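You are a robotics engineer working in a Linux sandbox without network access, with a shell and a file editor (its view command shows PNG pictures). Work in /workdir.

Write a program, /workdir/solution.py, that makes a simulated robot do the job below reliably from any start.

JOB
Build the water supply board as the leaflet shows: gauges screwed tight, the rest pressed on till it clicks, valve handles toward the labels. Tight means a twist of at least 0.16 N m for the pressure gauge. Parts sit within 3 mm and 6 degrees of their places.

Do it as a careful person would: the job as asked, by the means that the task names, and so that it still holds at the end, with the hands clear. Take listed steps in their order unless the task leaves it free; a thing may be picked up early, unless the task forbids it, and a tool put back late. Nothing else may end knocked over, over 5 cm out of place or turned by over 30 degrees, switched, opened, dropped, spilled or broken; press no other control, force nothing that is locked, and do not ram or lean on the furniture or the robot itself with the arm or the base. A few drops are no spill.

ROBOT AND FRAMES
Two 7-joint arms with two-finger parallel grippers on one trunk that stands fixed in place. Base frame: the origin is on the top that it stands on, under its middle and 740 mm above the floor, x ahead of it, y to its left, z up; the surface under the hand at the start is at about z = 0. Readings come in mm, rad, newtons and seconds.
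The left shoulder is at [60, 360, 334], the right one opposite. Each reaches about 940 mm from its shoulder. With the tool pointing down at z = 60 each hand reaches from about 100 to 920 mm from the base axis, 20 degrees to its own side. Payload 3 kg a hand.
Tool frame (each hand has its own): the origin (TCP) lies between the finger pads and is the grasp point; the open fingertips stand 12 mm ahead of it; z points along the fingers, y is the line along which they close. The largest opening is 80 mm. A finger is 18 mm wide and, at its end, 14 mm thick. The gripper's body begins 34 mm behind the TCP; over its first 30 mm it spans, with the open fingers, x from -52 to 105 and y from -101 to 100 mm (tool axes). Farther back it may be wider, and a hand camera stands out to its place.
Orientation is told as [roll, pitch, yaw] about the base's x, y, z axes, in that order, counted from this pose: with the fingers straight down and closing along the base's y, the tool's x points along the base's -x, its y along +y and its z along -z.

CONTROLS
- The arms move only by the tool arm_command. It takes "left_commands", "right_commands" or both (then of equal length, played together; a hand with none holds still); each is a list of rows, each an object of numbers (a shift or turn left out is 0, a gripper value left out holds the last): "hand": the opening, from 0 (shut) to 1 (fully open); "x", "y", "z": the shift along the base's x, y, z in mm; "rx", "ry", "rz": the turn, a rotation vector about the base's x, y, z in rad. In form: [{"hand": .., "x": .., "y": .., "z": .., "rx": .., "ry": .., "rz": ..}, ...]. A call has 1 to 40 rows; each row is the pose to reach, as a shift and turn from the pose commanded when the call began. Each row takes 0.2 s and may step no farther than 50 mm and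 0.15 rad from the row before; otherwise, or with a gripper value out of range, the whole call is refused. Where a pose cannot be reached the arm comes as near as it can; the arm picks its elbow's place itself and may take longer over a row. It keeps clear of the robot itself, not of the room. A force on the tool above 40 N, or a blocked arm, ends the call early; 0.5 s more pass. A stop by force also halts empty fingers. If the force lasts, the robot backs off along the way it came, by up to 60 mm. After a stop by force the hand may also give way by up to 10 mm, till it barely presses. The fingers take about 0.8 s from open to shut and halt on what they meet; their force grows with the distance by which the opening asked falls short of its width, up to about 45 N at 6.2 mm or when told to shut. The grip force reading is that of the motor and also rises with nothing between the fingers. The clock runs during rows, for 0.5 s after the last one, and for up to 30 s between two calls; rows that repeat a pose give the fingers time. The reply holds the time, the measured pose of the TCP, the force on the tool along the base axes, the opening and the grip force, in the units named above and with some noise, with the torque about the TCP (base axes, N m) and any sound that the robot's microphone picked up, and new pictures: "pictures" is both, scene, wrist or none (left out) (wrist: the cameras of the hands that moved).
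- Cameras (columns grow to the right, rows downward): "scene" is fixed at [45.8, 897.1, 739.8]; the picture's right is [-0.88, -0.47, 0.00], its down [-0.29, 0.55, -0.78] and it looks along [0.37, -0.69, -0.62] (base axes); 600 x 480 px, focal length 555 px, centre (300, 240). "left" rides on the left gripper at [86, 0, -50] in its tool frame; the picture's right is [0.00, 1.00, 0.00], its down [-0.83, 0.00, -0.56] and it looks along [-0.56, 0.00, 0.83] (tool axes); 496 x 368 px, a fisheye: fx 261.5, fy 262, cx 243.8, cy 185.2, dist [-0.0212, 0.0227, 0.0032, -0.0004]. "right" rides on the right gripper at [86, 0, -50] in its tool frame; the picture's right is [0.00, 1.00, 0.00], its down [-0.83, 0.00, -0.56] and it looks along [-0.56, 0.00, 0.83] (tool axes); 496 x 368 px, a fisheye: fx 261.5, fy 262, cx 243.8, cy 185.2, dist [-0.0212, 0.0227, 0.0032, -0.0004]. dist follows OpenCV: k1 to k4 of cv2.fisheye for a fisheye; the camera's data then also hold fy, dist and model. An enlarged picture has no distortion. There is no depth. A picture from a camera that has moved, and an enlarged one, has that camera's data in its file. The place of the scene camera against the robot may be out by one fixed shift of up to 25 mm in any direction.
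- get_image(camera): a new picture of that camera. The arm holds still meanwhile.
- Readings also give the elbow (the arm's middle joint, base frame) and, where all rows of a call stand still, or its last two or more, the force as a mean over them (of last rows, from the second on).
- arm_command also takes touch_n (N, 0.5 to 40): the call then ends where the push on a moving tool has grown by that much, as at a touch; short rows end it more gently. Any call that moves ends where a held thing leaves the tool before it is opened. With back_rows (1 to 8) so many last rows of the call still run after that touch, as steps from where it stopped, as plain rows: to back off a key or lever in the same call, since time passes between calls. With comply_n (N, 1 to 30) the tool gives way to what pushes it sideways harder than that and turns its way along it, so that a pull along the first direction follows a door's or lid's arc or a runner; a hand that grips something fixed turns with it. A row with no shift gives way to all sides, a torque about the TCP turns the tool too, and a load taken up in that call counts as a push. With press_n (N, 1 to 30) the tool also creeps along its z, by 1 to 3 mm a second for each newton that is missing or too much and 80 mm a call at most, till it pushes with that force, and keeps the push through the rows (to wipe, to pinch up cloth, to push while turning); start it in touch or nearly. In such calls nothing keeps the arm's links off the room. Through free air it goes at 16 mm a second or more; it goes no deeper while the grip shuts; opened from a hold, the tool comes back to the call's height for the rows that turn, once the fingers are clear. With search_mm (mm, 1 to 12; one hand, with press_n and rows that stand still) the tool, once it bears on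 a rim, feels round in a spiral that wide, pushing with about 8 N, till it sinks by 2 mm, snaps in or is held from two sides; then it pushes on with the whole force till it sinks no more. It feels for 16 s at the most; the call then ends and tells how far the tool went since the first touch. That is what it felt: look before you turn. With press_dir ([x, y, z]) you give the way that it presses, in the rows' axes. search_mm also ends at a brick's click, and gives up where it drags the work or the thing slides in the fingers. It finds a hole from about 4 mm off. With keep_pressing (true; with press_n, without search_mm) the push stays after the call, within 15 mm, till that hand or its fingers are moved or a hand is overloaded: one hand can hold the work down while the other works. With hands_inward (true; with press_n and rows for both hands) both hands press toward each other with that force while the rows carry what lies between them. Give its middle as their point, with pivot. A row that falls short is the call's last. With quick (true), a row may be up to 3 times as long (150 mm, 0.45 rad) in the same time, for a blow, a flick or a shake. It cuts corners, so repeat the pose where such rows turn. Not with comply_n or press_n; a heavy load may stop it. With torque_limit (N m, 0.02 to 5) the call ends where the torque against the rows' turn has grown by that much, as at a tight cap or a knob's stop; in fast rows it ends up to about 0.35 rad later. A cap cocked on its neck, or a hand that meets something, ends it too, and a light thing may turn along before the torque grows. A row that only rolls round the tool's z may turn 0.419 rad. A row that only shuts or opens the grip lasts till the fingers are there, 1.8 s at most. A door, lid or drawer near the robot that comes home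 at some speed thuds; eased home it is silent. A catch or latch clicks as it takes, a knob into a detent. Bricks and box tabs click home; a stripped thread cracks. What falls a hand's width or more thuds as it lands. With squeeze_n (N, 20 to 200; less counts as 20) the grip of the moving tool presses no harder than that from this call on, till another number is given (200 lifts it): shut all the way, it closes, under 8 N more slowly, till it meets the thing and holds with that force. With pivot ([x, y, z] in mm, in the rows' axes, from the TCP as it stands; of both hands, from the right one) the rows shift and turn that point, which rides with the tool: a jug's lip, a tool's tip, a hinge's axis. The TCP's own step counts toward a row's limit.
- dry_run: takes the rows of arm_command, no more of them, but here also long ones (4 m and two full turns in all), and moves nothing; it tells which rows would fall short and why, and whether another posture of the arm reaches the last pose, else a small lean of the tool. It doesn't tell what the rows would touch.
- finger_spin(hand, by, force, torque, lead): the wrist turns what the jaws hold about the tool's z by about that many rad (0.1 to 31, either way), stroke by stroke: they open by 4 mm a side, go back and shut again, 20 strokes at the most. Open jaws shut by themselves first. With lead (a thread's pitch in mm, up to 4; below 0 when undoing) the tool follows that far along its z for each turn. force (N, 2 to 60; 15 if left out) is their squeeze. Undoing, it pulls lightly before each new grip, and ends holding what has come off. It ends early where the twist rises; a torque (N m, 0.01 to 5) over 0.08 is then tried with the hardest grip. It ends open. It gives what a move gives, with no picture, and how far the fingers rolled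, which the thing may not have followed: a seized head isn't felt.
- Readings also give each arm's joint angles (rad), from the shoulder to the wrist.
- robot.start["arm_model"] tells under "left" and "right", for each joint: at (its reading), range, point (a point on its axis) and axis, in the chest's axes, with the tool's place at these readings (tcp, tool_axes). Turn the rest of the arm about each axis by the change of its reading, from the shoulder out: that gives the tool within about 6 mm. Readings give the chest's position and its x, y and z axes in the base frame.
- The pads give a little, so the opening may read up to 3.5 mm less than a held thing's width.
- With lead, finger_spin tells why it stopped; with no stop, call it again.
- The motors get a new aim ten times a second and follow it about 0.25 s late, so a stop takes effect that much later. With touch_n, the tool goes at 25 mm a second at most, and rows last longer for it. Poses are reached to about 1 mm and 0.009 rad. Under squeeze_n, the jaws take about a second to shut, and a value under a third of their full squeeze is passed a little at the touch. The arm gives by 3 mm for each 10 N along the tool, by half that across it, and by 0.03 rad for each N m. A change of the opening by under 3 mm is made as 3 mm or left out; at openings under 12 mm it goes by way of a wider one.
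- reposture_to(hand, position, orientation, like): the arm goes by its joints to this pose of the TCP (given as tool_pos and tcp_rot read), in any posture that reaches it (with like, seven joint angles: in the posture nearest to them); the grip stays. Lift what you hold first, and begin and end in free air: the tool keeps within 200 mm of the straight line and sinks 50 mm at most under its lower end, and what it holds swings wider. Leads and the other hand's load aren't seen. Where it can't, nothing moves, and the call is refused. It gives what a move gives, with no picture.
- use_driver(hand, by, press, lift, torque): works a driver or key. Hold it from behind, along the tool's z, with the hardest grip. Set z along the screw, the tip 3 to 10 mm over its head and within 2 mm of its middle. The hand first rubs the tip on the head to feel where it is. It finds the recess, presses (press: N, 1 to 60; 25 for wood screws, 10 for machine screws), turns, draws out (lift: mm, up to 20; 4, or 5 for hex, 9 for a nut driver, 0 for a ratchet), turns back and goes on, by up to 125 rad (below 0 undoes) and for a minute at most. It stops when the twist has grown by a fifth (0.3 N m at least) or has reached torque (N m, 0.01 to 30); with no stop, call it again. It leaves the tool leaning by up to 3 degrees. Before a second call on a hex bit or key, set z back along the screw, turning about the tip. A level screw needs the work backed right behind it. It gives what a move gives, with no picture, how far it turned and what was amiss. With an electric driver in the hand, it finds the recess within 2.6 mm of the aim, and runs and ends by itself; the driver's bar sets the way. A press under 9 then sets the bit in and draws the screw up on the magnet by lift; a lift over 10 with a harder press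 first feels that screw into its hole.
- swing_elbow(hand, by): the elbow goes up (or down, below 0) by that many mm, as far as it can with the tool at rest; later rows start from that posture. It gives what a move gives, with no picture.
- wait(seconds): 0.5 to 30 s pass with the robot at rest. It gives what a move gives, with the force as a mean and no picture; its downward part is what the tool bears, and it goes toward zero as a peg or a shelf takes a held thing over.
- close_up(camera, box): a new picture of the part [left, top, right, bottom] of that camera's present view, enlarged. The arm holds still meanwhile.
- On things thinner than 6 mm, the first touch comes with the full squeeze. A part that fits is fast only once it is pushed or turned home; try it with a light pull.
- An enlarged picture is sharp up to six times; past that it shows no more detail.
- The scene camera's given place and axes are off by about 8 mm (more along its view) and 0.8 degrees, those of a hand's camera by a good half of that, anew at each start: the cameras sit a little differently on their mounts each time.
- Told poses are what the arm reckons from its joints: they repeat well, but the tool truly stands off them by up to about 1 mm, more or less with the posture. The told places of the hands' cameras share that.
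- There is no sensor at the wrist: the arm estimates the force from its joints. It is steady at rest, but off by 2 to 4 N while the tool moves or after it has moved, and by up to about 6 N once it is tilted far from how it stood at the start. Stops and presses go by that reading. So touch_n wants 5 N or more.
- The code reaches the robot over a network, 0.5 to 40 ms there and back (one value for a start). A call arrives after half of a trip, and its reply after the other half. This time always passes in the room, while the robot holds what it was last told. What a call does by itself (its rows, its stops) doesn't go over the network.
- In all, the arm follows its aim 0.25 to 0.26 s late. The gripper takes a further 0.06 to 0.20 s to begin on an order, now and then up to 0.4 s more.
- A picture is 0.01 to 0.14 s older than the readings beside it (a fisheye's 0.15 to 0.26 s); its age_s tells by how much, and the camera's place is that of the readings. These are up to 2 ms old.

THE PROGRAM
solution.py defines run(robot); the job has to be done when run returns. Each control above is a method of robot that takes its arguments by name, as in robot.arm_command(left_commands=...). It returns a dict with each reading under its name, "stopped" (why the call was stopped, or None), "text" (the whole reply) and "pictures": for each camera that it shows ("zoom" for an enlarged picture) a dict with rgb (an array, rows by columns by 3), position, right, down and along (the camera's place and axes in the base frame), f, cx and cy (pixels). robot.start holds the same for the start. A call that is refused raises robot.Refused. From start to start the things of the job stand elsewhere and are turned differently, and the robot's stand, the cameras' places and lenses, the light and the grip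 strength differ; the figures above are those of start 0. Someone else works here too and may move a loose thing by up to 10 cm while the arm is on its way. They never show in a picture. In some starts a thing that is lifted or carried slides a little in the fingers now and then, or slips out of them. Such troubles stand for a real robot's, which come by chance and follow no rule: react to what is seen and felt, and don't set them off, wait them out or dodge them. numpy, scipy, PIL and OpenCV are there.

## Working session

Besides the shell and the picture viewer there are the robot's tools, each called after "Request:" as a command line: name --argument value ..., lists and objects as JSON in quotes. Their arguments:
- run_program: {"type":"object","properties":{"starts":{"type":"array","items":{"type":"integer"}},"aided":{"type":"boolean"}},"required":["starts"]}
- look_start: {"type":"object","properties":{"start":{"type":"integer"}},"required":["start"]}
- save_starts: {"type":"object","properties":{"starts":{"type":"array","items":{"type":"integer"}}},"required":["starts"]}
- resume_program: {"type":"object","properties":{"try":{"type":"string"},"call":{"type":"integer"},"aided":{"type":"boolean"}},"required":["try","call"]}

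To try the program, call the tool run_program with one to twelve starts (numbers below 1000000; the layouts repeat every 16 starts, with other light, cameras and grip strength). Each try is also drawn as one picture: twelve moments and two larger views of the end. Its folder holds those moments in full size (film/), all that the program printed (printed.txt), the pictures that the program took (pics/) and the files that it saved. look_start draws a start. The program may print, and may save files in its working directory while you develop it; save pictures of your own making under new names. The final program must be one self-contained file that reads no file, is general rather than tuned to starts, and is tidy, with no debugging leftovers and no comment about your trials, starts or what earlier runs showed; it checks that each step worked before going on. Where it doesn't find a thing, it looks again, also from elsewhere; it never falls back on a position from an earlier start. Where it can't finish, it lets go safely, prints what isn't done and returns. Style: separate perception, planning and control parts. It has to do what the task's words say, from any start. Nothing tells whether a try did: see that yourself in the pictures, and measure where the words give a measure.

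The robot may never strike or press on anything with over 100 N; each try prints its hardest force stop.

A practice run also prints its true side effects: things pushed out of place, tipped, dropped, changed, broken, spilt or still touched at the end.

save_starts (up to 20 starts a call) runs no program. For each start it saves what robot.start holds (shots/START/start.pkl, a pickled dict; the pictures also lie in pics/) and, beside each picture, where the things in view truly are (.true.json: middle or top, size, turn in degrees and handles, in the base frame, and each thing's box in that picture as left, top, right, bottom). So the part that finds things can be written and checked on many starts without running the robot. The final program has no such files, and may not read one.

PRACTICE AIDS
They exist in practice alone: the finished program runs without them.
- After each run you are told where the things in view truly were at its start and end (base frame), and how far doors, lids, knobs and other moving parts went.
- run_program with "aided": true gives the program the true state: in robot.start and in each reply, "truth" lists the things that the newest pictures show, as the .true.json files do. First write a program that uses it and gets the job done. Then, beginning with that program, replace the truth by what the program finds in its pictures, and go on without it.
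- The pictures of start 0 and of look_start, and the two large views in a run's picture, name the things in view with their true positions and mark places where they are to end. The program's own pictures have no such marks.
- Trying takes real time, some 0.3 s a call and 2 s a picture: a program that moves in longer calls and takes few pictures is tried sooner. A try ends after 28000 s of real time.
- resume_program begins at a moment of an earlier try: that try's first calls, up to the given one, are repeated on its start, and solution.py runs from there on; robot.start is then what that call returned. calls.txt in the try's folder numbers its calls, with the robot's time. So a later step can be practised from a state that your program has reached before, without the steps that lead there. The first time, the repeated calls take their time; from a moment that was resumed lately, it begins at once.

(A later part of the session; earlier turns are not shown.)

```bash
cd /workdir; sed -n 1,290p src/60_job.py
```

```text
# ======================================================================================================
# The job
# ======================================================================================================

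class Crew:
    """The two arms at the bench: one works while the other keeps out of the way."""

    def __init__(self, robot):
        self.rig = Rig(robot)
        self.arms, self.bench = self.rig.arms, None

    def space(self, arm):
        other = self.arms[OTHER[arm.hand]]
        if self.bench is None:
            return Space(arm.hand, None, NOTHING, other.joints, floor=360)
        obstacles = self.bench.obstacles() + (other.part.body if other.load else NOTHING)
        space = Space(arm.hand, self.bench, obstacles, other.joints)
        return space.carrying(arm.load, arm.grasp) if arm.load else space

    def travel(self, arm, posture):
        return arm.travel(self.space(arm), posture)

    def park(self, arm):
        while joint_distance(arm.joints, PARKED) > 0.2 and not self.travel(arm, PARKED):
            if not arm.step_back():
                raise Setback(f'the {arm.hand} arm found no way to its rest')
        arm.trail.clear()

    def rest(self):
        for arm in self.arms.values():
            self.park(arm)

    def use(self, hand):
        self.park(self.arms[OTHER[hand]])
        return self.arms[hand]

    def can_start(self, arm, way):
        """Brings an arm to the start of a way. Returns whether it is there and can follow the way."""
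        return self.travel(arm, way.posture) and arm.can_follow(way.poses[1:])

    def come_down(self, arm, ways):
        """Brings an arm over the end of the first way that it can follow. Returns that end, or None."""
        for way in itertools.islice(ways, 6):
            if self.can_start(arm, way):
                arm.way = way
                arm.move(way.poses[1])
                return way.poses[2]
        return None


class Scout:
    """Looks about, and keeps what is known of the bench up to date."""

    def __init__(self, crew):
        self.crew, self.pitches = crew, itertools.cycle((210, 210, 170))

    @property
    def bench(self):
        return self.crew.bench

    def scenery(self):
        return self.bench.furniture() if self.bench else NOTHING

    def aim(self, arm, points, distance, earlier=(), blockers=NOTHING, **limits):
        """Brings the arm's camera to where it sees the points. Returns whether it could."""
        other = self.crew.arms[OTHER[arm.hand]]
        blockers += self.scenery() + TRUNK + arm_body(other.hand, other.joints)
        posture = plan_look(self.crew.space(arm), arm.joints, points, distance, blockers,
                            [view.eye for view in earlier], **limits)
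        arm.open(80)
        return posture is not None and self.crew.travel(arm, posture)

    def get_bearings(self):
        """Finds the board, and learns from its labels how the cameras really sit."""
        for arm in self.crew.arms.values():
            arm.rise_to(max(430, arm.pose[2, 3]))
        for hand, (x, y) in itertools.product(HANDS, ((330, 0), (400, 200), (400, -200))):
            arm = self.crew.use(hand)
            if not self.aim(arm, np.array([(x, y, 0.0)]), 530, elevations=(72, 86)):
                continue
            board = find_board(arm.picture())
            if board is None:
                continue
            self.crew.bench = Bench(board)
            views = [view for hand in HANDS for view in self.view_labels(self.crew.use(hand))]
            self.bench.board, scores = calibrate(board, views)
            if np.median(scores) > 0.6:
                return
            self.crew.bench = None
        raise Setback('the board was not found')

    def view_labels(self, arm):
        side, views = SIDE[arm.hand], []
        for y, distance, azimuth in ((0, 400, 180), (110, 210, 180), (-100, 210, 180), (-100, 210, 270),
                                     (0, 400, 270), (110, 210, 90), (0, 380, 90), (0, 210, 30)):
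            centre = carry(self.bench.board, (-40, side * y, BOARD_TOP))
            if self.aim(arm, centre[None], distance, azimuths=[side * azimuth + k for k in (0, -20, 20)]):
                views.append(arm.close_up(centre, 0.68 * distance))
        return views

    def search(self, near=None):
        """Looks for the parts that are missing: near a point first, then all over the bench."""
        for around in ([] if near is None else [near]) + [None]:
            if any(map(self.bench.missing, KINDS_OF_PART)):
                self.survey(around)

    def survey(self, around):
        """Looks over the bench, or over all near a point, square by square and from two sides."""
        bench, pitch = self.bench, next(self.pitches)
        centres = [centre + BOARD_TOP * UP for centre in bench.grid(pitch, pitch / 2)
                   if around is None or np.abs(centre - around)[:2].max() < 250]
        tiles = [Tile(centre, pitch / 2, bench.furniture() + TRUNK) for centre in centres]
        for hand in HANDS:
            for tile in sorted(tiles, key=lambda tile: -SIDE[hand] * tile.centre[1]):
                for _ in range(3 if SIDE[hand] * tile.centre[1] > -60 else 0):
                    if tile.is_seen() or not self.aim(self.crew.use(hand), tile.unseen(), 2 * pitch, tile.views,
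                                                      elevations=(62, 78)):
                        break
                    arm = self.crew.arms[hand]
                    sight = arm.sight(self.scenery())
                    for other in tiles:
                        if other is tile or other.gains_by(sight):
                            other.add(arm.close_up(other.centre, other.half + 60, self.scenery()))
        self.interpret([tile for tile in tiles if tile.views], around is None)

    def interpret(self, tiles, is_whole):
        """Brings the list of loose parts up to date from the tiles of a survey."""
        if not tiles:
            return
        bench = self.bench
        bench.loose = [part for part in bench.loose
                       if not (part.kind in FITTINGS and any(tile.holds(part.centre) for tile in tiles))]
        views = [view for tile in tiles for view in tile.views]
        centres = np.array([tile.centre for tile in tiles])
        middle = (centres.min(0) + centres.max(0)) / 2
        overview = Patch(middle, np.abs(centres - middle).max() + 200, 5, views, bench.things()).merge()
        if is_whole:
            found = find_pegboard(overview, views, BOARD_BASE.moved(bench.board) + bench.furniture())
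            bench.pegboard = NOTHING if found is None else PEGBOARD.moved(found)
        bench.loose += find_parts(overview, views, bench.things(), filter(bench.missing, HEADERS.values()))
        for tile in tiles:
            bench.loose += tile.parts(views, bench.things(), FITTINGS)

    def examine(self, part, hand):
        """Looks at a loose part and its neighbours from close by. Returns the part as it is now known."""
        bench, kind = self.bench, part.kind
        tile = Tile(part.centre, kind.radius + 45, NOTHING)
        standing = sum((other.body for other in bench.fitted.values()), NOTHING)
        for hand, distance in itertools.product((hand, OTHER[hand]), (210, 210, 310)):
            if len(tile.views) < 2:
                arm = self.crew.use(hand)
                if self.aim(arm, carry(part.pose, kind.samples), distance + kind.radius, tile.views, standing):
                    tile.add(arm.close_up(tile.centre, tile.half + 45, self.scenery()))
        if not tile.views:
            return part
        kinds = FITTINGS if kind in FITTINGS else [kind]
        bench.loose = [other for other in bench.loose if not (other.kind in kinds and tile.holds(other.centre))]
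        found = tile.parts(tile.views, bench.things(), kinds)
        bench.loose += found
        alike = [other for other in found if other.kind is kind]
        if not alike:
            raise Setback(f'the {kind.name} is no longer where it was', part.centre)
        return min(alike, key=lambda other: np.linalg.norm(other.centre - part.centre))

    def recheck(self, arm, part):
        """Takes a last look at a loose part from just over it."""
        view = arm.close_up(part.centre, part.kind.radius + 15, self.scenery())
        T, score = fit_pose(part.kind.body, part.pose, [view], self.bench.things([part]),
                            (3, 3, 0.3, 0.001, 0.001, 0.1), (4, 3, 2, 1.2))
        if score < 0.25:
            raise Setback(f'the {part.kind.name} has moved', part.centre)
        part.pose = T

    def check_grip(self, arm, *helpers):
        """Sees how the part really lies in a hand. Returns that hand's view of it, and whether that is sure."""
        part = arm.part
        views = [each.close_up(part.centre, part.kind.radius + 25) for each in (arm, *helpers)]
        T, score = fit_held(part, arm.pose, views, self.bench.things())
        if score > SURE_HOLD:
            arm.grasp = replace(arm.grasp, local=inverse(T) @ arm.pose)
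        return views[0], score > SURE_HOLD

    def sight_seat(self, arm, place):
        """The pose that the held part is to get, as the hand's camera sees it from just over the place."""
        view, is_sure = self.check_grip(arm)
        if not is_sure:
            raise Setback(f'the {place.kind.name} sits badly in the {arm.hand} hand')
        seat = find_seat(self.bench, place, view, arm.part.body)
        return seat @ turn(UP, heading((inverse(seat) @ arm.part.pose)[:3, 0])) if place.kind.is_round else seat

    def inspect(self, arm, place):
        """The pose of a place as the hand's camera sees it, and that of the part on it or None."""
        part = self.bench.fitted[place]
        view = arm.close_up(part.centre, part.kind.radius + 25)
        seat = find_seat(self.bench, place, view)
        return seat, find_seated(part.kind, seat, view, self.bench.things([part]))

    def review(self, places):
        """Looks at the board from well above it. Returns those of the places on which it misses the part."""
        doubtful = set(places)
        for hand, azimuth in itertools.product(HANDS, (180, 120)):
            if doubtful:
                arm, azimuths = self.crew.use(hand), [SIDE[hand] * azimuth + k for k in (0, -20, 20)]
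                if self.aim(arm, self.bench.finished().centres, 450, azimuths=azimuths, elevations=(66, 78)):
                    doubtful = {place for place in doubtful if self.inspect(arm, place)[1] is None}
        return doubtful


class Handler:
    """Picks parts up, passes them from hand to hand and puts them down."""

    def __init__(self, crew, scout):
        self.crew, self.scout, self.bench, self.tried = crew, scout, crew.bench, []

    def picks(self, part, finals=None):
        """Ways to pick a part up: those first that haven't been tried."""
        spare = []
        for pick in plan_picks(self.bench, part, self.bench.obstacles([part]), finals):
            times = sum(map(pick.resembles, self.tried))
            if times == 0:
                yield pick
            elif times == 1:
                spare.append(pick)
        yield from spare

    def fetch(self, place):
        """Gets a part for the place into a hand, held so that it can be fitted. Returns that arm."""
        finals = seating_grasps(self.bench, place)
        for _ in range(5):
            part = self.scout.examine(*self.choose(place.kind, finals))
            arm = self.pick_up(self.picks(part, finals))
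            if arm:
                return arm if arm.grasp.upright else self.hand_over(arm, finals[OTHER[arm.hand]])
            self.make_room(part)
        raise Setback(f'no {place.kind.name} could be gripped')

    def choose(self, kind, finals):
        """The part to take next, and the hand to look at it with. Those near the board go while there is room."""
        finished = self.bench.finished()

        def rank(part):
            failures = sum(np.linalg.norm(pick.part.centre - part.centre) < 25 for pick in self.tried)
            return failures, finished.distance(part.centre, 2000)

        parts = sorted((part for part in self.bench.loose if part.kind is kind), key=rank)
        if not parts:
            raise Setback(f'no {kind.name} was found')
        for part in parts:
            for pick in self.picks(part, finals):
                return part, pick.hand
        part = next(filter(self.first_to_move, parts), parts[0])
        return part, nearer_hand(part.centre)

    def pick_up(self, picks):
        """Lifts a part in the first of these ways that an arm can follow. Returns that arm, or None."""
        for pick in itertools.islice(picks, 6):
            self.tried.append(pick)
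            arm, part = self.crew.use(pick.hand), pick.part
            arm.open(pick.grasp.opening)
            if self.crew.come_down(arm, [pick.way]) is not None:
                self.scout.recheck(arm, part)
                arm.move(above(pick.grasp.tool(part), 38))
                arm.take(part, pick.grasp)
                self.bench.loose.remove(part)
                arm.leave()
                if pick.grasp.skew:
                    self.scout.check_grip(arm)
                return arm
        return None

    def hand_over(self, giver, finals):
        """Passes the part to the other hand, which takes it from above. Returns that arm."""
        crew, taker = self.crew, self.crew.arms[OTHER[giver.hand]]
        taker.open(upright_grasps(giver.load)[0].opening)
        meetings = plan_meetings(self.bench, giver.hand, giver.load, giver.grasp, finals, giver.joints)
        for meeting in itertools.islice(meetings, 8):
            if crew.can_start(giver, meeting.giving) and crew.can_start(taker, meeting.taking):
                break
            crew.park(taker)
        else:
            raise Setback('the hands found no way to meet')
        grasp, stand_off = meeting.grasp, taker.pose
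        try:
            taker.move(taker.pose @ shift(z=20))
            _, is_sure = self.scout.check_grip(giver, taker)
            if not (is_sure and taking_grasps([grasp], giver.grasp, 0.3)):
                raise Setback(f'the {giver.load.name} has shifted too far to be passed on')
            taker.move(giver.part.pose @ grasp.local @ shift(z=-38))
```

```bash
cd /workdir; sed -n 290,570p src/60_job.py
```

```text
            taker.move(giver.part.pose @ grasp.local @ shift(z=-38))
            taker.take(giver.part, grasp)
        except Setback:
            taker.move(taker.pose @ shift(z=-min(40.0, taker.short_of(stand_off))), stand_off)
            raise
        try:
            giver.open(giver.grasp.opening)
        finally:
            giver.command(giver.rows([giver.pose @ STAND_OFF], 20))
        crew.park(giver)
        return taker

    def put_down(self, arm):
        """Lays the held part on a free spot from where it can be taken well."""
        bench, kind = self.bench, arm.load
        self.crew.use(arm.hand)
        self.scout.check_grip(arm)
        place = min((place for place in PLACES if place.kind is kind), key=lambda place: place in bench.fitted)
        finals = seating_grasps(bench, place)
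        for rest in resting_poses(kind, arm.grasp):
            ways = plan_put_downs(bench, self.crew.space(arm), kind, arm.grasp, rest, arm.pose[:3, 3], finals)
            T = self.crew.come_down(arm, ways)
            if T is not None:
                break
        else:
            raise Setback(f'there was no room to put the {kind.name} down')
        if arm.feel(shift(z=-8) @ T) > 13:
            arm.feel(shift(z=-8) @ T, 12)
        bench.loose.append(arm.part)
        arm.open(arm.grasp.opening)
        arm.leave()

    def first_to_move(self, part):
        """The part itself if it can be gripped; else the nearest neighbour that can, unless that is no use."""
        if not any(plan_picks(self.bench, part, self.bench.obstacles(self.bench.loose))):
            return None
        near = [other for other in self.bench.loose if other.body.distance(part.centre, 200) < 130]
        near.sort(key=lambda other: np.linalg.norm(other.centre - part.centre))
        return next((other for other in near if any(self.picks(other))), None)

    def make_room(self, part):
        """Moves a part that can't be taken as it lies to a free spot, or else one of its neighbours."""
        first = self.first_to_move(part)
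        arm = first and self.pick_up(self.picks(part if first is part else self.examined(first)))
        if not arm:
            raise Setback(f'the {part.kind.name} could not be gripped', part.centre)
        self.put_down(arm)

    def examined(self, part):
        return self.scout.examine(part, nearer_hand(part.centre))

    def clear_board(self):
        """Moves aside the fittings that would be in the way, or out of reach, once the board is full."""
        for _ in range(10):
            part = next((part for part in self.bench.loose
                         if gets_shut_in(self.bench, part) and self.first_to_move(part)), None)
            if part is None:
                return
            part = self.examined(part)
            if gets_shut_in(self.bench, part):
                self.make_room(part)


class Fitter:
    """Fits the parts, and makes good what goes wrong."""

    def __init__(self, crew, scout):
        self.crew, self.scout, self.bench = crew, scout, crew.bench
        self.handler, self.fast, self.done = Handler(crew, scout), set(), set()
        self.old_clicks, self.turned = 0, {}

    def build(self):
        self.persist(self.scout.search, 3)
        for place in PLACES:
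            if place.kind not in FITTINGS or HEADER_PLACES[place.row] in self.done:
                self.persist(self.handler.clear_board, 4)
                self.persist(lambda: self.fit(place), 8)

    def finish(self):
        """Empties the hands, takes them clear of the board and sees that all is still on it."""
        self.persist(self.crew.rest, 3)
        for arm in self.crew.arms.values():
            if arm.load:
                arm.let_go()
        self.done -= self.scout.review(self.done)

    def persist(self, task, attempts):
        """Tries a task again after each setback, once the hands are free and all parts are accounted for.

        A fit or a plan that breaks down numerically counts as a setback too.
        """
        where = None
        for attempt in range(attempts):
            try:
                self.free_hands()
                if attempt:
                    self.scout.search(where)
                return task()
            except (Setback, ValueError, cv2.error) as setback:
                print(f'Setback: {setback}.')
                where = getattr(setback, 'where', None)

    def free_hands(self):
        for arm in self.crew.arms.values():
            arm.leave()
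        for arm in self.crew.arms.values():
            if arm.load:
                self.handler.put_down(arm)

    def has_clicked(self):
        return self.crew.rig.clicks > self.old_clicks

    def fit(self, place):
        """Puts a part on its place, unless one is there, and works on it till it is fast and seen to be right.

        A valve no longer turns once it has clicked, so it is set straight before it is pushed home.
        """
        arm = self.come_back(place) if place in self.bench.fitted else self.put_on(place)
        for attempt in range(6):
            seat, found = self.scout.inspect(arm, place)
            askew = 0.0 if found is None else difference(seat, found)[1][2]
            if place.kind is not GAUGE and self.has_clicked():
                self.fast.add(place)
            if place in self.fast:
                if abs(askew) < 6 * DEG:
                    self.done.add(place)
                return arm.leave()
            if found is None:
                del self.bench.fitted[place]
                raise Setback(f'the {place.name} did not stay in its place', seat[:3, 3])
            if place.kind is GAUGE:
                self.screw_in(arm, place, found)
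            elif place.kind in VALVES.values() and abs(askew) > (2 + attempt / 2) * DEG:
                self.straighten(arm, place, found, askew)
            else:
                self.push_home(arm, place, found)
            arm.rise_to(arm.way.poses[1][2, 3])
        raise Setback(f'the {place.name} is not yet as it should be')

    def come_over(self, arm, grasp, place):
        ways = plan_seatings(self.bench, self.crew.space(arm), grasp, place, arm.joints)
        return self.crew.come_down(arm, sorted(ways, key=lambda way: way.cost)) is not None

    def come_back(self, place):
        """Brings an empty hand over a part that is on its place. Returns that arm."""
        for hand, grasps in seating_grasps(self.bench, place).items():
            if grasps:
                arm = self.crew.use(hand)
                arm.grasp = max(grasps, key=lambda grasp: grasp.merit)
                arm.open(arm.grasp.opening)
                if self.come_over(arm, arm.grasp, place):
                    return arm
        raise Setback(f'no arm could get back to the {place.name}')

    def put_on(self, place):
        """Fetches a part and sets it on its place, pressing all but a valve as far as the grip allows.

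        Returns the arm, which has let go and stands over the part.
        """
        arm = self.handler.fetch(place)
        if not self.come_over(arm, arm.grasp, place):
            raise Setback(f'the {arm.hand} arm could not bring the {place.name} to its place')
        self.old_clicks = self.crew.rig.clicks
        try:
            self.set_on(arm, place)
            if not (self.has_clicked() or place.kind in VALVES.values()):
                arm.press(8 if place.kind is GAUGE else 22, 2)
            arm.ease()
            arm.open(arm.grasp.opening)
        finally:
            if not arm.load:
                self.bench.fitted[place] = Part(place.kind, self.bench.seat(place))
        arm.rise_to(arm.way.poses[1][2, 3])
        return arm

    def set_on(self, arm, place):
        for _ in range(3):
            T = self.line_up(arm, place)
            if self.enter_port(arm, T) if place.kind is GAUGE else self.slide_on(arm, place, T):
                return
            arm.rise_to(T[2, 3] + 45)
        raise Setback(f'the {place.name} would not go on')

    def line_up(self, arm, place):
        """Brings the held part just over its place. Returns the tool pose at which it will be home."""
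        for _ in range(3):
            T = self.scout.sight_seat(arm, place) @ arm.grasp.local
            move, rotation = difference(above(T), arm.pose)
            arm.move(above(T))
            if np.linalg.norm(move) < 3 and np.linalg.norm(rotation) < 2 * DEG:
                break
        return T

    def slide_on(self, arm, place, T):
        """Lowers the held part toward the tool pose T. Returns whether it went well past the rim."""
        rim = T[2, 3] + place.rim - place.seat[2, 3]
        arm.move(shift(z=rim + 8 - T[2, 3]) @ T)
        arm.feel(shift(z=-2) @ T)
        if arm.pose[2, 3] > rim - 7:
            arm.press(12, 1, search_mm=5)
            arm.ease()
        return arm.pose[2, 3] < rim - 7 or self.has_clicked()

    def enter_port(self, arm, T):
        """Touches a port's rim with the held gauge, and then lowers it in. Returns whether it went below the rim."""
        beside = T @ shift(y=5)
        arm.move(shift(z=16) @ beside)
        arm.feel(beside)
        rim = arm.pose[2, 3]
        arm.rise_to(rim + 3)
        arm.move(shift(z=rim + 3 - T[2, 3]) @ T)
        arm.feel(T)
        if arm.pose[2, 3] > rim - 2:
            arm.press(10, 1, search_mm=5)
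            arm.ease()
        return arm.pose[2, 3] < rim - 2

    def push_home(self, arm, place, T):
        """Presses on the part at this pose with the fingertips, harder each time, till it clicks."""
        kind = place.kind
        top = pose(carry(T, (*kind.upright[0][:2], kind.height)), arm.pose[:3, :3]) @ shift(z=-FINGERTIP)
        arm.move(shift(z=10) @ top)
        arm.shut()
        arm.feel(shift(z=-3) @ top)
        for depth in (0, 3, 5, 7, 9):
            if not self.has_clicked():
                arm.press(30, 2)
                if depth:
                    arm.shove(depth)
                arm.ease()
        arm.move(shift(z=10) @ top)
        arm.open(arm.grasp.opening)

    def grip_on_place(self, arm, place, T):
        """Grips the part that stands at this pose from straight above."""
        part = Part(place.kind, T)
        tool = pose(carry(T, arm.grasp.point), axes_from(-UP, arm.pose[:3, 0]))
        arm.move(shift(z=30) @ tool)
        arm.take(part, replace(arm.grasp, local=inverse(T) @ tool, width=place.kind.upright[1]))
        arm.load = None

    def straighten(self, arm, place, T, askew):
        """Turns back a valve that stands askew at this pose."""
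        self.grip_on_place(arm, place, T)
        arm.twist(-askew, 0.4)
        arm.open(arm.grasp.opening)

    def screw_in(self, arm, place, T):
        """Screws a gauge that stands in its port tight. One that binds too early is taken out again."""
        self.grip_on_place(arm, place, T)
        arm.press(8, 1.6)
        turned, is_tight = arm.screw(30, GAUGE_TORQUE)
        self.turned[place] = self.turned.get(place, 0) + turned
        if is_tight and self.turned[place] > GAUGE_TURNS:
            self.fast.add(place)
        elif is_tight:
            arm.screw(-self.turned.pop(place) - 2 * np.pi, 2 * GAUGE_TORQUE)
            arm.shut()
            arm.load = GAUGE
            del self.bench.fitted[place]
            raise Setback(f'the {place.name} bound before it was home')
        arm.open(arm.grasp.opening)


def run(robot):
    done = set()
    crew = Crew(robot)
    try:
        scout = Scout(crew)
        scout.get_bearings()
        fitter = Fitter(crew, scout)
        done = fitter.done
        fitter.build()
        fitter.finish()
    except Setback as setback:
        print(f'Gave up: {setback}.')
    left = [place.name for place in PLACES if place not in done]
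    print(f'Not done: {", ".join(left)}.' if left else 'The water supply board is built.')
```

```bash
cd /workdir; cat src/20_models.py; cat dev/hooks.py; cat dev/lg.py; cat dev/t_x2.py
```

```text
# ======================================================================================================
# Models: the parts, the workplace and the robot
# ======================================================================================================

# A fitting's frame has its origin in the mouth (a gauge's: the end of the thread) and z along its axis.
# A valve's handle stands out along x. A header's frame has its origin under its middle, z along the
# stubs and y toward the coloured end, like the board's.
STUB_Y = (48, -12, -72, -132)
PORT_Y = 118
STUB_TOP, PORT_TOP = 64, 46
ROW_X = {'blue': -56, 'red': 56}
VALVE_STUBS = {'red': (0, 2), 'blue': (0, 2, 3)}
BOARD_TOP, CLIP_FLOOR = 18, 30
GAUGE_PITCH, GAUGE_TORQUE, GAUGE_TURNS = 1.4, 0.3, 12.0
ALONG_X, ALONG_Y = turn(EY, np.pi / 2), turn(EX, -np.pi / 2)


def bar(colour, start, end):
    """A length of a header's octagonal bar."""
    radius = 14 / np.cos(np.pi / 8)
    return lathe(colour, (start, radius), (end, radius), sides=8).moved(shift(z=14) @ ALONG_Y)


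def header_body(colour):
    cuts = (-172, -102, -42, 18, 83, 148)
    solids = [bar('brass', a, b) for a, b in zip(cuts, cuts[1:])] + [bar(colour, 148, 172)]
    solids += [block(colour, (-4, 4), (y - 10, y + 10), (28, 28.2)) for y in (83, 18, -42, -102)]
    solids.append(lathe('brass', (28, 11), (PORT_TOP, 11)).moved(shift(y=PORT_Y)))
    for y in STUB_Y:
        solids.append(lathe('brass', (28, 11.2), (34, 11.2), sides=6).moved(shift(y=y) @ turn(UP, np.pi / 6)))
        solids.append(lathe('copper', (34, 8), (62.5, 8), (STUB_TOP, 6.7)).moved(shift(y=y)))
    return Body(solids)


SOCKET = [lathe('bore', (-0.1, 8), (0, 8)), lathe('grey', (0, 11.1), (2.4, 11.1)),
          lathe('brass', (2.4, 11.4), (3, 12), (22, 12))]


def valve_body(colour):
    return Body(SOCKET + [lathe('brass', (22, 12), (29, 13.2), (35, 13.5), (41, 13), (46, 11)),
                          lathe('brass', (46, 10.8), (63.4, 10.8)),
                          lathe('brass', (63.4, 5.9), (78, 5.9)),
                          lathe('brass', (13, 4), (21, 4), sides=12).moved(shift(z=35) @ ALONG_X),
                          block(colour, (21.3, 29.3), (-18.3, 18.3), (29.7, 40.5))])


STOP_BODY = Body(SOCKET + [lathe('brass', (22, 12.3), (26, 12.2), (31, 8.3))])
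GAUGE_BODY = Body([lathe('brass', (0, 6.4), (13, 6.4)),
                   lathe('brass', (13, 7.6), (21, 7.6)),
                   lathe('black', (21, 23), (22, 24), (43, 24), (44, 23)),
                   lathe('white', (44, 21.8), (44.1, 21.8))])


def all_round(count, *orientations):
    return [turn(UP, yaw) @ R for R in orientations for yaw in np.arange(count) * 2 * np.pi / count]


@dataclass(eq=False)
class Kind:
    """A kind of part.

    colours says how much each colour counts in recognising it; a match must reach least_score by its colours
    and least_certainty by its outline. rests are the ways it comes to lie and leans the turns that may come
    on top. upright is the point and width of the hold from above by which it is fitted. The other ways to hold
    it are (point, width, merit): grips close across its axis and pinches along it.
    """
    name: str
    body: Body
    colours: dict
    least_score: float
    least_certainty: float
    rests: list
    leans: list
    upright: tuple
    grips: list
    pinches: list
    is_round: bool = False

    def __post_init__(self):
        corners = self.body.corners()
        self.middle = (corners.min(0) + corners.max(0)) / 2
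        self.radius = np.linalg.norm(corners - self.middle, axis=1).max()
        self.height = corners[:, 2].max()
        skin = self.body.skin(12)
        self.samples = skin[np.unique(np.round(skin / 16), axis=0, return_index=True)[1]]


def stretch(width, *heights, merit=0.0):
    """Ways to hold a part on its axis, each a little worse than the one before."""
    return [((0, 0, z), width, merit - 0.25 * rank) for rank, z in enumerate(heights)]


STANDING, HEAD_DOWN = np.eye(4), turn(EY, np.pi)
VALVE_ON_SIDE = [turn(EY, 94 * DEG) @ turn(UP, side * 104 * DEG) for side in (1, -1)]
VALVE_ON_HANDLE = [turn(EY, tilt * DEG) for tilt in (122, 58)]
HEADERS = {colour: Kind(f'{colour} header', header_body(colour), {'brass': 1, 'copper': 1, colour: 2}, 350, 0.3,
                        all_round(72, STANDING), [turn(EY, roll * DEG) for roll in (0, 45, -45, 91, -91)],
                        ((0, STUB_Y[1], 50.5), 16), [((0, STUB_Y[1], 50.5), 16, 0.0)], [])
           for colour in ROW_X}
VALVES = {colour: Kind(f'{colour} valve', valve_body(colour), {'brass': 1, colour: 3}, 140, 0.38,
                       all_round(24, *VALVE_ON_SIDE, *VALVE_ON_HANDLE) + all_round(12, STANDING),
                       [turn(EX, end + lean) for end in (0, np.pi) for lean in (0, 0.3, -0.3)],
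                       ((0, 0, 58), 24), stretch(24, 14, 10, 6, 55, 59) + stretch(11.6, 76, merit=-1.25),
                       [((26, y, 35), 12, -3.0) for y in (-10, 10)])
          for colour in ROW_X}
STOP = Kind('end stop', STOP_BODY, {'brass': 1, 'bore': 1}, 15, 0.45,
            all_round(12, ALONG_X, turn(EY, 130 * DEG)) + [STANDING, HEAD_DOWN], [],
            ((0, 0, 24), 24), stretch(24, 7, 11, 15) + stretch(24, 21, 3, merit=-3),
            stretch(31, 15.5, merit=-3), is_round=True)
GAUGE = Kind('gauge', GAUGE_BODY, {'black': 1, 'white': 1, 'brass': 2}, 100, 0.38,
             all_round(12, ALONG_X, turn(EY, 50 * DEG)) + [STANDING, HEAD_DOWN], [],
             ((0, 0, 35), 48), stretch(48, 27, 23, 32) + stretch(48, 40, merit=-4) + stretch(13, 6, merit=-6),
             stretch(44, 22, merit=-3), is_round=True)
FITTINGS = (*VALVES.values(), GAUGE, STOP)
KINDS_OF_PART = (*HEADERS.values(), *FITTINGS)


@dataclass(eq=False)
class Part:
    kind: Kind
    pose: np.ndarray
    certainty: float = 1.0

    @property
    def body(self):
        return self.kind.body.moved(self.pose)

    @property
    def centre(self):
        return carry(self.pose, self.kind.middle)


@dataclass(eq=False)
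class Place:
    """Where a part belongs: its row, and its pose and the top of what it goes on, in that row's header."""
    name: str
    kind: Kind
    row: str
    seat: np.ndarray
    rim: float


def stub_place(kind, row, k):
    return Place(f'{kind.name} on stub {k + 1} of the {row} header', kind, row,
                 shift(0, STUB_Y[k], 42.5) @ turn(UP, np.pi), STUB_TOP)


def gauge_place(row):
    return Place(f'gauge on the {row} header', GAUGE, row, shift(0, PORT_Y, 37), PORT_TOP)


# The leaflet's steps, in its order. The row next to the leaflet comes last, which keeps the gap between them open.
STEPS = ([Place(f'{row} header', HEADERS[row], row, np.eye(4), 20) for row in ROW_X],
         [place for row in ROW_X
          for place in (*(stub_place(STOP, row, k) for k in range(4) if k not in VALVE_STUBS[row]), gauge_place(row))],
         [stub_place(VALVES[row], row, k) for row in ROW_X for k in VALVE_STUBS[row]])
PLACES = sum(STEPS, [])
HEADER_PLACES = {place.row: place for place in STEPS[0]}


def label(colour, x, y, length):
    return block(colour, (x - 9, x + 9), (y - length / 2, y + length / 2), (BOARD_TOP + 0.4, BOARD_TOP + 0.5))


BOARD_LABELS = Body([label(colour if k in VALVE_STUBS[colour] else 'paper', x - 42, y, 46)
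                     for colour, x in ROW_X.items() for k, y in enumerate(STUB_Y)]
                    + [label(colour, x - 36, 145, 60) for colour, x in ROW_X.items()])
BOARD_BASE = Body([block('wood', (-115, 115), (-205, 205), (0, BOARD_TOP))]
                  + [block(colour, (x - 20.5, x + 20.5), (y - 8, y + 8), (BOARD_TOP, 50))
                     for colour, x in ROW_X.items() for y in (83, -102)]
                  + [block('grey', (x - 16, x + 16), (y - 4, y + 4), (BOARD_TOP, 48))
                     for x in ROW_X.values() for y in (176.4, -176.4)])
PEGBOARD_TOP = 9
PEGBOARD_PLATE = Body([block('wood', (-133, 133), (-100, 100), (0, PEGBOARD_TOP))])
PEGBOARD = PEGBOARD_PLATE + Body(
    lathe('wood', (PEGBOARD_TOP, radius), (21, radius), sides=12).moved(shift(x, y))
    for x, radius, ys in ((-99, 7, (-66, 0, 66)), (-33, 7, (0, 66)), (33, 7, (-66, 0, 66)), (99, 16, (-66, 66)))
    for y in ys)

# The bench in the board's frame. The leaflet is a plinth, a sheet and its prop, with room for how they may stand.
BENCH_LOW, BENCH_HIGH = np.array([-390, -620]), np.array([460, 620])
BENCH_TOP = Body([block('', (-390, 460), (-620, 620), (-40, 0))])
LEAFLET = Body([block('grey', (205, 415), (-225, 225), (0, 63)),
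                block('grey', (-12, 18), (-228, 228), (0, 305)).moved(shift(221, 0, 62) @ turn(EY, 31 * DEG)),
                block('grey', (-10, 110), (-170, 170), (0, 300)).moved(shift(221, 0, 62) @ turn(EY, 27 * DEG))])
NEXT_BENCH = Body([block('grey', (520, 1200), (-1000, 1000), (0, 400))])


FINGERTIP = 12
OPEN_PADS = Body(block('black', (-8.8, 8.8), ys, (-4.6, 10.2)) for ys in ((-49.7, -40.3), (40.3, 49.7)))


def hand_body(opening):
    """The hand in the tool frame, the four solids of its fingers first."""
    solids = []
    for side in (1, -1):
        def across(a, b):
            return sorted((side * (opening / 2 + a), side * (opening / 2 + b)))
        solids += [block('grey', (-9, 9), across(0, 15), (-7, 12)), block('grey', (-11, 11), across(9, 26), (-34, -7))]
    return Body(solids + [block('grey', (-18, 18), (-101, 101), (-50, -34)),
                          block('grey', (-31, 31), (-102, 102), (-110, -50)),
                          block('grey', (-52, -24), (-19, 19), (-78, -38)),
                          block('grey', (66, 105), (-17, 17), (-84, -43)),
                          block('grey', (28, 90), (-17, 17), (-104, -72))])


# Each arm in Craig's convention, its joint ranges, and balls (x, y, z, radius) that cover each link.
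HANDS = ('left', 'right')
SIDE = {'left': 1, 'right': -1}
OTHER = {'left': 'right', 'right': 'left'}
LINK_LENGTH = (0, 0, 0, 82.5, -82.5, 0, 88)
LINK_OFFSET = (334, 0, 316, 0, 384, 0, 0)
LINK_TWIST = np.array([0, -90, 90, 90, -90, 90, 90]) * DEG
JOINT_ZERO = np.array([0, 0, 0, 0, 0, np.pi, 0])
JOINT_LOW = np.array([-2.862, -1.727, -2.862, 0.105, -2.862, -0.575, -3.647])
JOINT_HIGH = np.array([2.862, 1.727, 2.862, 3.036, 2.862, 3.124, 2.076])
JOINT_SLACK = np.array([0.08, 0.08, 0.08, 0.13, 0.08, 0.08, 0.08])
FLANGE_TO_TOOL = shift(z=207.3) @ turn(UP, np.pi)
LINK_BALLS = {
    2: [(0, 0, 65, 65), (0, 0, -65, 65), (0, -90, 0, 65), (0, -160, 0, 62)],
    3: [(0, 0, -80, 62), (30, 0, -30, 62), (82, 50, 0, 62), (82, -50, 0, 62)],
    4: [(-50, 45, 0, 62), (-82, 95, 0, 62)],
    5: [(0, 0, -220, 62), (0, 0, -165, 70), (0, 70, -110, 45), (0, -70, -110, 45), (0, 80, -55, 45),
        (0, -80, -55, 45), (0, 70, 0, 60), (0, -70, 0, 60)],
    6: [(0, 0, 0, 60), (88, 35, 0, 58), (88, -15, 0, 58)],
    7: [(0, 0, 70, 52), (0, 55, 72, 38), (0, -55, 72, 38)],
    8: [(0, y, z, radius) for y in (-80, -40, 0, 40, 80) for z, radius in ((-82, 42), (-52, 30))]
       + [(-38, 0, -58, 28), (86, 0, -62, 30), (55, 0, -88, 28)]
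       + [(0, y, -6, 24) for y in (-48, -16, 16, 48)]}
MAST = Body([block('grey', (-110, 48), (-32, 32), (0, 1000)), lathe('grey', (0, 50), (40, 50))])
ARM_FOOT = Body([lathe('grey', (0, 74), (70, 74)), lathe('grey', (70, 64), (280, 64)),
                 lathe('grey', (200, 80), (395, 80)), block('grey', (-160, 20), (-95, 95), (0, 25)),
                 block('grey', (-160, 0), (-75, 75), (25, 130))])


# ---- development hooks ----
import pickle as _pk, time as _tm, functools as _ft, traceback as _tb
np.set_printoptions(precision=1,suppress=True,linewidth=200)
_LOG=[]; _CALLS=[]; _FITS=[]; _T0=_tm.time(); _S={'t':0,'n':0,'truth':None,'depth':0}
_F=open('log.txt','w')
_KINDS={'hot ball valve':VALVES['red'],'cold ball valve':VALVES['blue'],'brass end stop':STOP,'pressure gauge':GAUGE,'hot water header':HEADERS['red'],'cold water header':HEADERS['blue']}
def _say(*a): print('%4d %5.0f %5.0f'%(_S['n'],_S['t'],_tm.time()-_T0),' '*_S['depth'],*a,file=_F,flush=True)
_print=print
def print(*a,**k):
    if 'file' not in k: _say('PRINT',*a)
    _print(*a,**k)
_call=Rig.call
def _logged(self,control,**a):
    class R:
        Refused=self.robot.Refused
    robot=self.robot
    def f(**a):
        try: r=getattr(robot,control)(**a)
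        except robot.Refused as e:
            _CALLS.append((_S['n'],control,a,None)); _say('[refused]',control,str(e)[:200],np.round(a.get('like',[]),2).tolist()); raise
        _S['n']+=1; _CALLS.append((_S['n'],control,a,{k:v for k,v in r.items() if k not in('pictures','text','truth')}))
        _S['t']=r.get('time_s',_S['t'])
        if control in('get_image','close_up'):
            pic=list(r['pictures'].values())[0]; _S['truth']=r.get('truth')
            _LOG.append(dict(pic=pic,cam=a['camera'],tag=control,n=_S['n'],state={k:v for k,v in {**self.readings,**r}.items() if k.startswith(('left_','right_'))},truth=r.get('truth')))
            pic['index']=len(_LOG)-1
        else:
            odd=[f'{k}: {str(v)[:130]}' for k,v in r.items() if 'short' in k or 'reach' in k or k=='heard' or (k=='stopped' and v)]
            if control=='finger_spin' or 'search_mm' in a: odd.append(' | '.join(l for l in r['text'].split('\n') if not l.startswith(('left_','right_','chest','time')))[:400])
            if odd: _say('[%s]'%control,*odd)
        return r
    setattr(R,control,staticmethod(f)); self.robot=R
    try: return _call(self,control,**a)
    finally: self.robot=robot
Rig.call=_logged
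_vinit=View.__init__
def _vi(self,picture,*a,**k):
    _vinit(self,picture,*a,**k); self.index=picture.get('index')
View.__init__=_vi
def _tilt(T): return angle_between(T[:3,2],UP)/DEG
def _vs_truth(p):
    ts=[t for t in _S['truth'] or [] if _KINDS.get(t['name']) is p.kind]
    if not ts: return ''
    t=min(ts,key=lambda t:np.linalg.norm(p.centre-t['centre']))
    return f"err{p.centre-t['centre']} tilt {_tilt(p.pose):.0f}/{t['tilt']}"+(f" turn {t.get('yaw')}" if p.kind in VALVES.values() and t['tilt']<20 else '')
def _d(x):
    if isinstance(x,Part): return f'<{x.kind.name} {x.centre.round().astype(int).tolist()} t{_tilt(x.pose):.0f}>'
    if isinstance(x,Arm): return x.hand
    if isinstance(x,(Place,Kind)): return x.name
    if isinstance(x,Grasp): return f"{'UP' if x.upright else 'side'} w{x.width:.0f}+{x.spare:.0f} at{x.local[:3,3]} m{x.merit:.1f}"+(' SKEW' if x.skew else '')
    if isinstance(x,np.ndarray): return str(x[:3,3])+f't{min(_tilt(x),180-_tilt(x)):.0f}' if x.shape==(4,4) else str(x) if x.size<8 else ''
    if isinstance(x,(float,np.floating)): return f'{x:.2f}'
    if isinstance(x,tuple): return '('+' '.join(map(_d,x))+')'
    if isinstance(x,list) and x and isinstance(x[0],float): return str(np.array(x))
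    if isinstance(x,(str,int,bool,np.bool_)) or x is None: return str(x)
    return ''
def _trace(cls,name,after=None,enter=True):
    f=getattr(cls,name)
    @_ft.wraps(f)
    def g(self,*a,**k):
        head=' '.join(filter(None,[name,_d(self),*map(_d,a),*[f'{n}={_d(v)}' for n,v in k.items()]]))
        if enter: _say(head)
        _S['depth']+=1
        try: r=f(self,*a,**k)
        except Setback as e:
            _S['depth']-=1
            if not hasattr(e,'told'): e.told=True; _say(head,'!!',e)
            raise
        _S['depth']-=1
        if after or not enter: _say('=' if enter else head+' =',_d(r),after(self,r,*a) if after else '')
        return r
    setattr(cls,name,g)
def _state(arm,*a): return f"at {arm.pose[:3,3]} F{arm.reading('force')} w{arm.opening:.1f}"
for _n in ('take','feel','press','shove','ease','screw','shut','twist','let_go'): _trace(Arm,_n,_state,False)
for _n in ('fetch','pick_up','hand_over','put_down','make_room','clear_board'): _trace(Handler,_n)
for _n in ('fit','set_on','push_home','screw_in','straighten','come_back'): _trace(Fitter,_n)
_trace(Scout,'get_bearings',lambda s,r:f'{s.bench.board[:3,3]} {heading(s.bench.board[:3,0])/DEG:.2f}')
_trace(Scout,'survey',lambda s,r,*a:' '.join(map(_d,s.bench.loose)))
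_trace(Scout,'examine',lambda s,r,*a:_vs_truth(r)+f' c{r.certainty:.2f}')
_trace(Scout,'recheck',lambda s,r,arm,p:_vs_truth(p)+' '+_S['fit'],False)
_trace(Scout,'check_grip',lambda s,r,arm,*a:_d(arm.grasp)+' '+_vs_truth(arm.part)+' '+_S['fit'],False)
_trace(Scout,'sight_seat',lambda s,r,arm,pl:f"off{(r-s.bench.seat(pl))[:3,3]} "+_S['fit'],False)
_trace(Scout,'inspect',lambda s,r,arm,pl:_vs_truth(Part(pl.kind,r[0]))+('' if r[1] is None else ' askew %.1f high %.1f #%d'%(difference(*r)[1][2]/DEG,difference(*r)[0][2],len(_FITS))),False)
_swing=Arm.swing
def _sw(self,a,b):
    r=_swing(self,a,b)
    if not r and _CALLS[-1][3] is not None: _say('swing left its line',self.hand,self.joints,a,b)
    return r
Arm.swing=_sw
_travel=Arm.travel
def _tr(self,space,goal):
    r=_travel(self,space,goal)
    if not r: _say('travel failed',self.hand,self.joints,goal)
    return r
Arm.travel=_tr
_fit_pose=fit_pose
def fit_pose(body,T,views,others,spread,*a,**k):
    import sys
    r=_fit_pose(body,T,views,others,spread,*a,**k); who=sys._getframe(1).f_code.co_name
    who="inspect" if who=="find_seated" else who
    if who in("recheck","find_seat","inspect"): _note(who,body,T,views,others,r)
    return r
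_fit_held=fit_held
def fit_held(part,tool,views,others,*a,**k):
    r=_fit_held(part,tool,views,others,*a,**k); _note('held',part.kind.body,part.pose,views,others,r,tool=tool); return r
def _plain(b): return [(s.colour,s.corners,s.frame,s.half,s.is_round) for s in b.solids]
def _note(who,body,T,views,others,r,**more):
    c=body.centres.mean(0); rot=difference(T,r[0])[1]/DEG
    _S['fit']=f'#{len(_FITS)} s{r[1]:.2f} d{carry(r[0],c)-carry(T,c)} r{rot}'
    _FITS.append(dict(who=who,body=_plain(body),T=T,T1=r[0],score=r[1],others=_plain(others),views=[(v.index,v.calibration.offset.copy(),v.calibration.cast,_plain(v.cover)) for v in views],**more))
_interpret=Scout.interpret
def _int(self,tiles,*a):
    _SURVEYS.append(dict(board=self.bench.board,tiles=[(t.centre,[v.index for v in t.views]) for t in tiles],cal={h:(x.calibration.offset,x.calibration.cast) for h,x in self.crew.arms.items()}))
    return _interpret(self,tiles,*a)
_SURVEYS=[]; Scout.interpret=_int
_fit=Fitter.fit
def _snap(self,place):
    b=self.bench
    _SNAPS.append(dict(n=_S['n'],place=PLACES.index(place),board=b.board,peg=_plain(b.pegboard),loose=[(p.kind.name,p.pose) for p in b.loose],fitted={PLACES.index(k):p.pose for k,p in b.fitted.items()},done=[PLACES.index(p) for p in self.done],cal={h:(x.calibration.offset,x.calibration.cast) for h,x in self.crew.arms.items()}))
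    _pk.dump(_SNAPS,open('snaps.pkl','wb'))
    return _fit(self,place)
_SNAPS=[]; Fitter.fit=_snap
_run=run
def run(robot):
    try: _run(robot)
    except Exception: _say(_tb.format_exc()); raise
    finally:
        for e in _LOG: e['pic']=dict(e['pic'],rgb=cv2.imencode('.png',np.ascontiguousarray(e['pic']['rgb']))[1])
        _pk.dump(dict(log=_LOG,calls=_CALLS,fits=_FITS,surveys=_SURVEYS),open('job.pkl','wb'))
_trace(Scout,'review',lambda s,r,*a:' '.join(p.name for p in r))
_trace(Arm,'glide',_state,False)
import sys,re,glob
# lg.py run [from_call to_call]
d=sorted(glob.glob(f'/workdir/runs/{sys.argv[1]}*'))[-1]; a,b=(map(int,sys.argv[2:4]) if len(sys.argv)>3 else (0,10**9)); ref=0
for l in open(d+'/log.txt'):
    m=re.match(r' *(\d+) +(\d+) +(\d+)',l)
    if m and not a<=int(m[1])<=b: continue
    if 'every row is in reach' in l or 'changed by as much' in l or re.search(r'  (shut|ease) ',l) or re.search(r' take \w+ .* = None',l) and 0: continue
    if 'found no way there' in l: ref+=1; continue
    l=re.sub(r'stopped \((left|right) hand\): |\(the readings are from.*| = None','',l.rstrip()); l=re.sub(r'\[ +','[',l); l=re.sub(r'(?<=\S) +',' ',l[16:]) if m else l
    l=l.replace('. ',' ').replace('.]',']').replace(' ]',']').replace('-0 ','0 ').replace('-0]','0]').replace('right','R').replace('left','L')
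    print((f'{m[1]} {m[3]}s' if m else '')+(f' ({ref} refused)' if ref else ''),l[:int(sys.argv[4]) if len(sys.argv)>4 else 190]); ref=0
import pickle,numpy as np
np.set_printoptions(precision=1,suppress=True,linewidth=200)
R=pickle.load(open('/workdir/my/calls.pkl','rb'))
def desc(c):
    n,k,a,r=c; h=next((h for h in('left','right') if h+'_commands' in a or a.get('hand')==h or a.get('camera')==h),'left'); rows=a.get(h+'_commands')
    return f"{n} {k} "+(f"{len(rows)}x{ {x:round(v,1) for x,v in rows[-1].items() if abs(v)>.05 or x=='hand'} } " if rows else '')+str({x:v for x,v in a.items() if x in('press_n','touch_n','search_mm')})+f" -> {r.get(h+'_tool_pos')} F{r.get(h+'_force')} w{r.get(h+'_grip_width')} {r.get('heard','')} {'STOP' if r.get('stopped') else ''}"
if __name__=='__main__':
  print(len(R))
  for d,C in R:
    for i,c in enumerate(C):
        if 'pop' in str(c[3].get('heard')): print(d); print(*['   '+desc(x) for x in C[i-2:i+2]],sep='\n')
  print([list(c[3].keys()) for c in R[-1][1] if c[2].get('press_n')][0])
```

```bash
cd /workdir; export OMP_NUM_THREADS=1 OPENBLAS_NUM_THREADS=1; python dev/t_x2.py | cut -c1-220; cat dev/t_x1.py
```

```text
48
032_start40
   813 arm_command 2x{'z': 3.0} {} -> [385.4, 167.6, 114.3] F[-1.4, -0.5, 0.5] w47.1  
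   814 arm_command 2x{'x': -1.3, 'y': -4.6, 'z': -0.2} {} -> [383.7, 163.2, 114.0] F[-0.7, 0.3, 0.1] w47.1  
   815 arm_command 5x{'x': 0.4, 'y': -0.2, 'z': -11.9} {'touch_n': 8} -> [385.2, 163.2, 105.9] F[1.5, 0.2, 0.3] w47.1 pop STOP
   816 arm_command 10x{} {'press_n': 8} -> [384.9, 163.1, 105.9] F[1.2, 3.9, 6.7] w47.1  
032_start40
   823 arm_command 2x{'hand': 0.0} {} -> [384.4, 163.1, 107.3] F[7.4, 0.2, -6.8] w47.1  
   824 arm_command 8x{} {'press_n': 8} -> [385.0, 163.2, 106.5] F[-2.2, 0.0, 8.5] w46.9  
   825 finger_spin {} -> [386.3, 162.4, 109.0] F[2.1, 2.2, -1.3] w46.7 pop STOP
   826 arm_command 1x{'hand': 0.8} {} -> [386.4, 162.4, 109.3] F[0.9, 0.7, 0.7] w59.8  
033_start40
   991 arm_command 2x{'x': -3.5, 'y': -3.5, 'z': 0.1} {} -> [385.4, 164.1, 114.3] F[-0.3, -0.9, 1.3] w47.1  
   992 arm_command 5x{'x': 0.1, 'y': -0.4, 'z': -12.3} {'touch_n': 8} -> [385.8, 163.5, 106.1] F[-6.3, 3.6, 21.7] w47.1  STOP
   993 arm_command 10x{} {'press_n': 8} -> [386.6, 163.3, 105.9] F[-2.4, 1.4, 7.5] w47.4 pop STOP
   994 arm_command 1x{'z': np.float64(1.6)} {} -> [385.5, 163.4, 107.1] F[-1.2, -0.2, -0.1] w47.4 snap 
033_start40
   1000 arm_command 2x{'hand': 0.0} {} -> [385.0, 163.9, 106.3] F[-0.4, 0.3, 0.8] w47.1  
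   1001 arm_command 8x{} {'press_n': 8} -> [385.7, 163.6, 106.3] F[-3.1, 3.8, 6.7] w47.1  STOP
   1002 finger_spin {} -> [387.6, 164.8, 113.0] F[2.0, -3.7, -0.9] w46.7 pop STOP
   1003 arm_command 1x{'hand': 0.8} {} -> [387.8, 164.7, 112.5] F[-0.4, -0.3, 1.9] w60.5  
033_start46
   522 arm_command 13x{'x': -0.3, 'y': 0.2, 'z': -31.3} {'touch_n': 8} -> [273.7, -116.5, 97.5] F[0.6, -0.7, 1.1] w23.4  STOP
   523 arm_command 10x{} {'press_n': 22} -> [273.9, -116.2, 94.6] F[-9.2, -10.1, 26.5] w23.4 snap 
   524 arm_command 1x{'z': np.float64(7.4)} {} -> [273.5, -116.2, 97.5] F[1.6, -0.6, -1.3] w23.0 pop 
   525 arm_command 1x{'hand': 0.5} {} -> [273.4, -116.4, 98.6] F[1.5, -0.6, -1.7] w36.3  
033_start56
   765 arm_command 2x{'hand': 0.0} {} -> [385.2, 164.0, 105.6] F[1.0, 0.7, -0.7] w46.8  
   766 arm_command 8x{} {'press_n': 8} -> [385.6, 163.9, 105.3] F[6.1, 2.4, -3.1] w46.8  
   767 finger_spin {} -> [385.7, 162.6, 111.6] F[2.3, -0.5, -4.6] w46.8 pop STOP
   768 arm_command 1x{'hand': 0.8} {} -> [385.5, 162.7, 111.2] F[0.4, 1.1, -1.2] w59.8  
034_start62
   399 arm_command 13x{'x': -0.3, 'y': 0.3, 'z': -31.9} {'touch_n': 8} -> [274.4, -116.1, 99.3] F[0.5, 1.2, -0.5] w23.4  STOP
   400 arm_command 10x{} {'press_n': 22} -> [274.8, -115.8, 94.2] F[-9.2, -7.8, 26.5] w23.7 snap 
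   401 arm_command 1x{'z': np.float64(7.4)} {} -> [274.7, -115.7, 97.3] F[0.1, 1.1, -1.4] w23.5 pop 
   402 arm_command 1x{'hand': 0.5} {} -> [274.7, -115.6, 97.3] F[0.2, 1.4, -0.8] w36.5  
034_start63
   231 arm_command 13x{'x': -0.1, 'y': 0.3, 'z': -31.0} {'touch_n': 8} -> [275.6, -67.0, 87.0] F[3.7, -1.8, -4.0] w15.9  STOP
   232 arm_command 10x{} {'press_n': 22} -> [275.0, -66.9, 80.6] F[-7.6, -14.1, 20.6] w15.9 snap 
   233 arm_command 1x{'z': np.float64(5.6)} {} -> [275.6, -66.1, 82.2] F[-1.7, -5.1, -4.4] w15.9 pop 
   234 arm_command 1x{'hand': 0.3} {} -> [275.7, -66.3, 82.4] F[2.1, -0.5, 0.9] w27.8  
036_start73
   436 arm_command 13x{'x': 0.3, 'z': -31.3} {'touch_n': 8} -> [274.4, -115.1, 101.1] F[-1.1, -1.3, 0.4] w23.4  STOP
   437 arm_command 10x{} {'press_n': 22} -> [274.1, -115.3, 94.8] F[-10.9, -12.7, 25.7] w23.4 snap 
   438 arm_command 1x{'z': np.float64(7.1)} {} -> [274.3, -115.0, 97.8] F[-1.7, -4.2, 0.3] w23.4 pop 
   439 arm_command 1x{'hand': 0.5} {} -> [274.1, -114.5, 98.7] F[-1.4, -0.1, 0.7] w36.4  
036_start77
   388 arm_command 13x{'x': 0.6, 'y': -0.1, 'z': -31.9} {'touch_n': 8} -> [273.9, -117.2, 98.9] F[-2.2, 0.5, 4.7] w23.4  STOP
   389 arm_command 10x{} {'press_n': 22} -> [273.7, -117.0, 96.7] F[-11.6, -7.6, 25.9] w23.4 snap 
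   390 arm_command 1x{'z': np.float64(7.2)} {} -> [273.7, -116.8, 99.7] F[-2.0, -0.3, 0.6] w23.4 pop 
   391 arm_command 1x{'hand': 0.5} {} -> [273.7, -116.8, 100.2] F[-3.1, 1.5, 0.3] w36.6  
036_start77
   696 arm_command 2x{'z': 3.0} {} -> [391.3, 12.4, 113.3] F[-1.7, -2.6, -1.7] w47.9  
   697 arm_command 2x{'x': -4.6, 'z': 0.5} {} -> [387.4, 12.7, 114.6] F[-0.5, -2.7, -2.0] w47.9  
   698 arm_command 6x{'x': -0.7, 'y': -0.3, 'z': -13.1} {'touch_n': 8} -> [387.2, 12.9, 107.4] F[-1.2, -1.3, -4.7] w46.9 pop STOP
   699 arm_command 10x{} {'press_n': 8} -> [387.0, 11.8, 106.1] F[-0.8, 0.1, 7.3] w46.9  
['stopped', 'time_s', 'left_tool_pos', 'left_tcp_rot', 'left_force', 'left_mean force', 'left_moment', 'left_grip_width', 'left_finger_force', 'left_joint angles', 'left_elbow', 'right_tool_pos', 'right_tcp_rot', 'right_
import pickle,glob,numpy as np,sys
np.set_printoptions(precision=1,suppress=True,linewidth=200)
rows=[]
for d in sorted(glob.glob('/workdir/runs/03[2346]*')):
    try: C=[c for c in pickle.load(open(d+'/job.pkl','rb'))['calls'] if c[3]]
    except Exception as e: print(d,e); continue
    rows.append((d.split('/')[-1],C))
pickle.dump(rows,open('/workdir/my/calls.pkl','wb'))
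```

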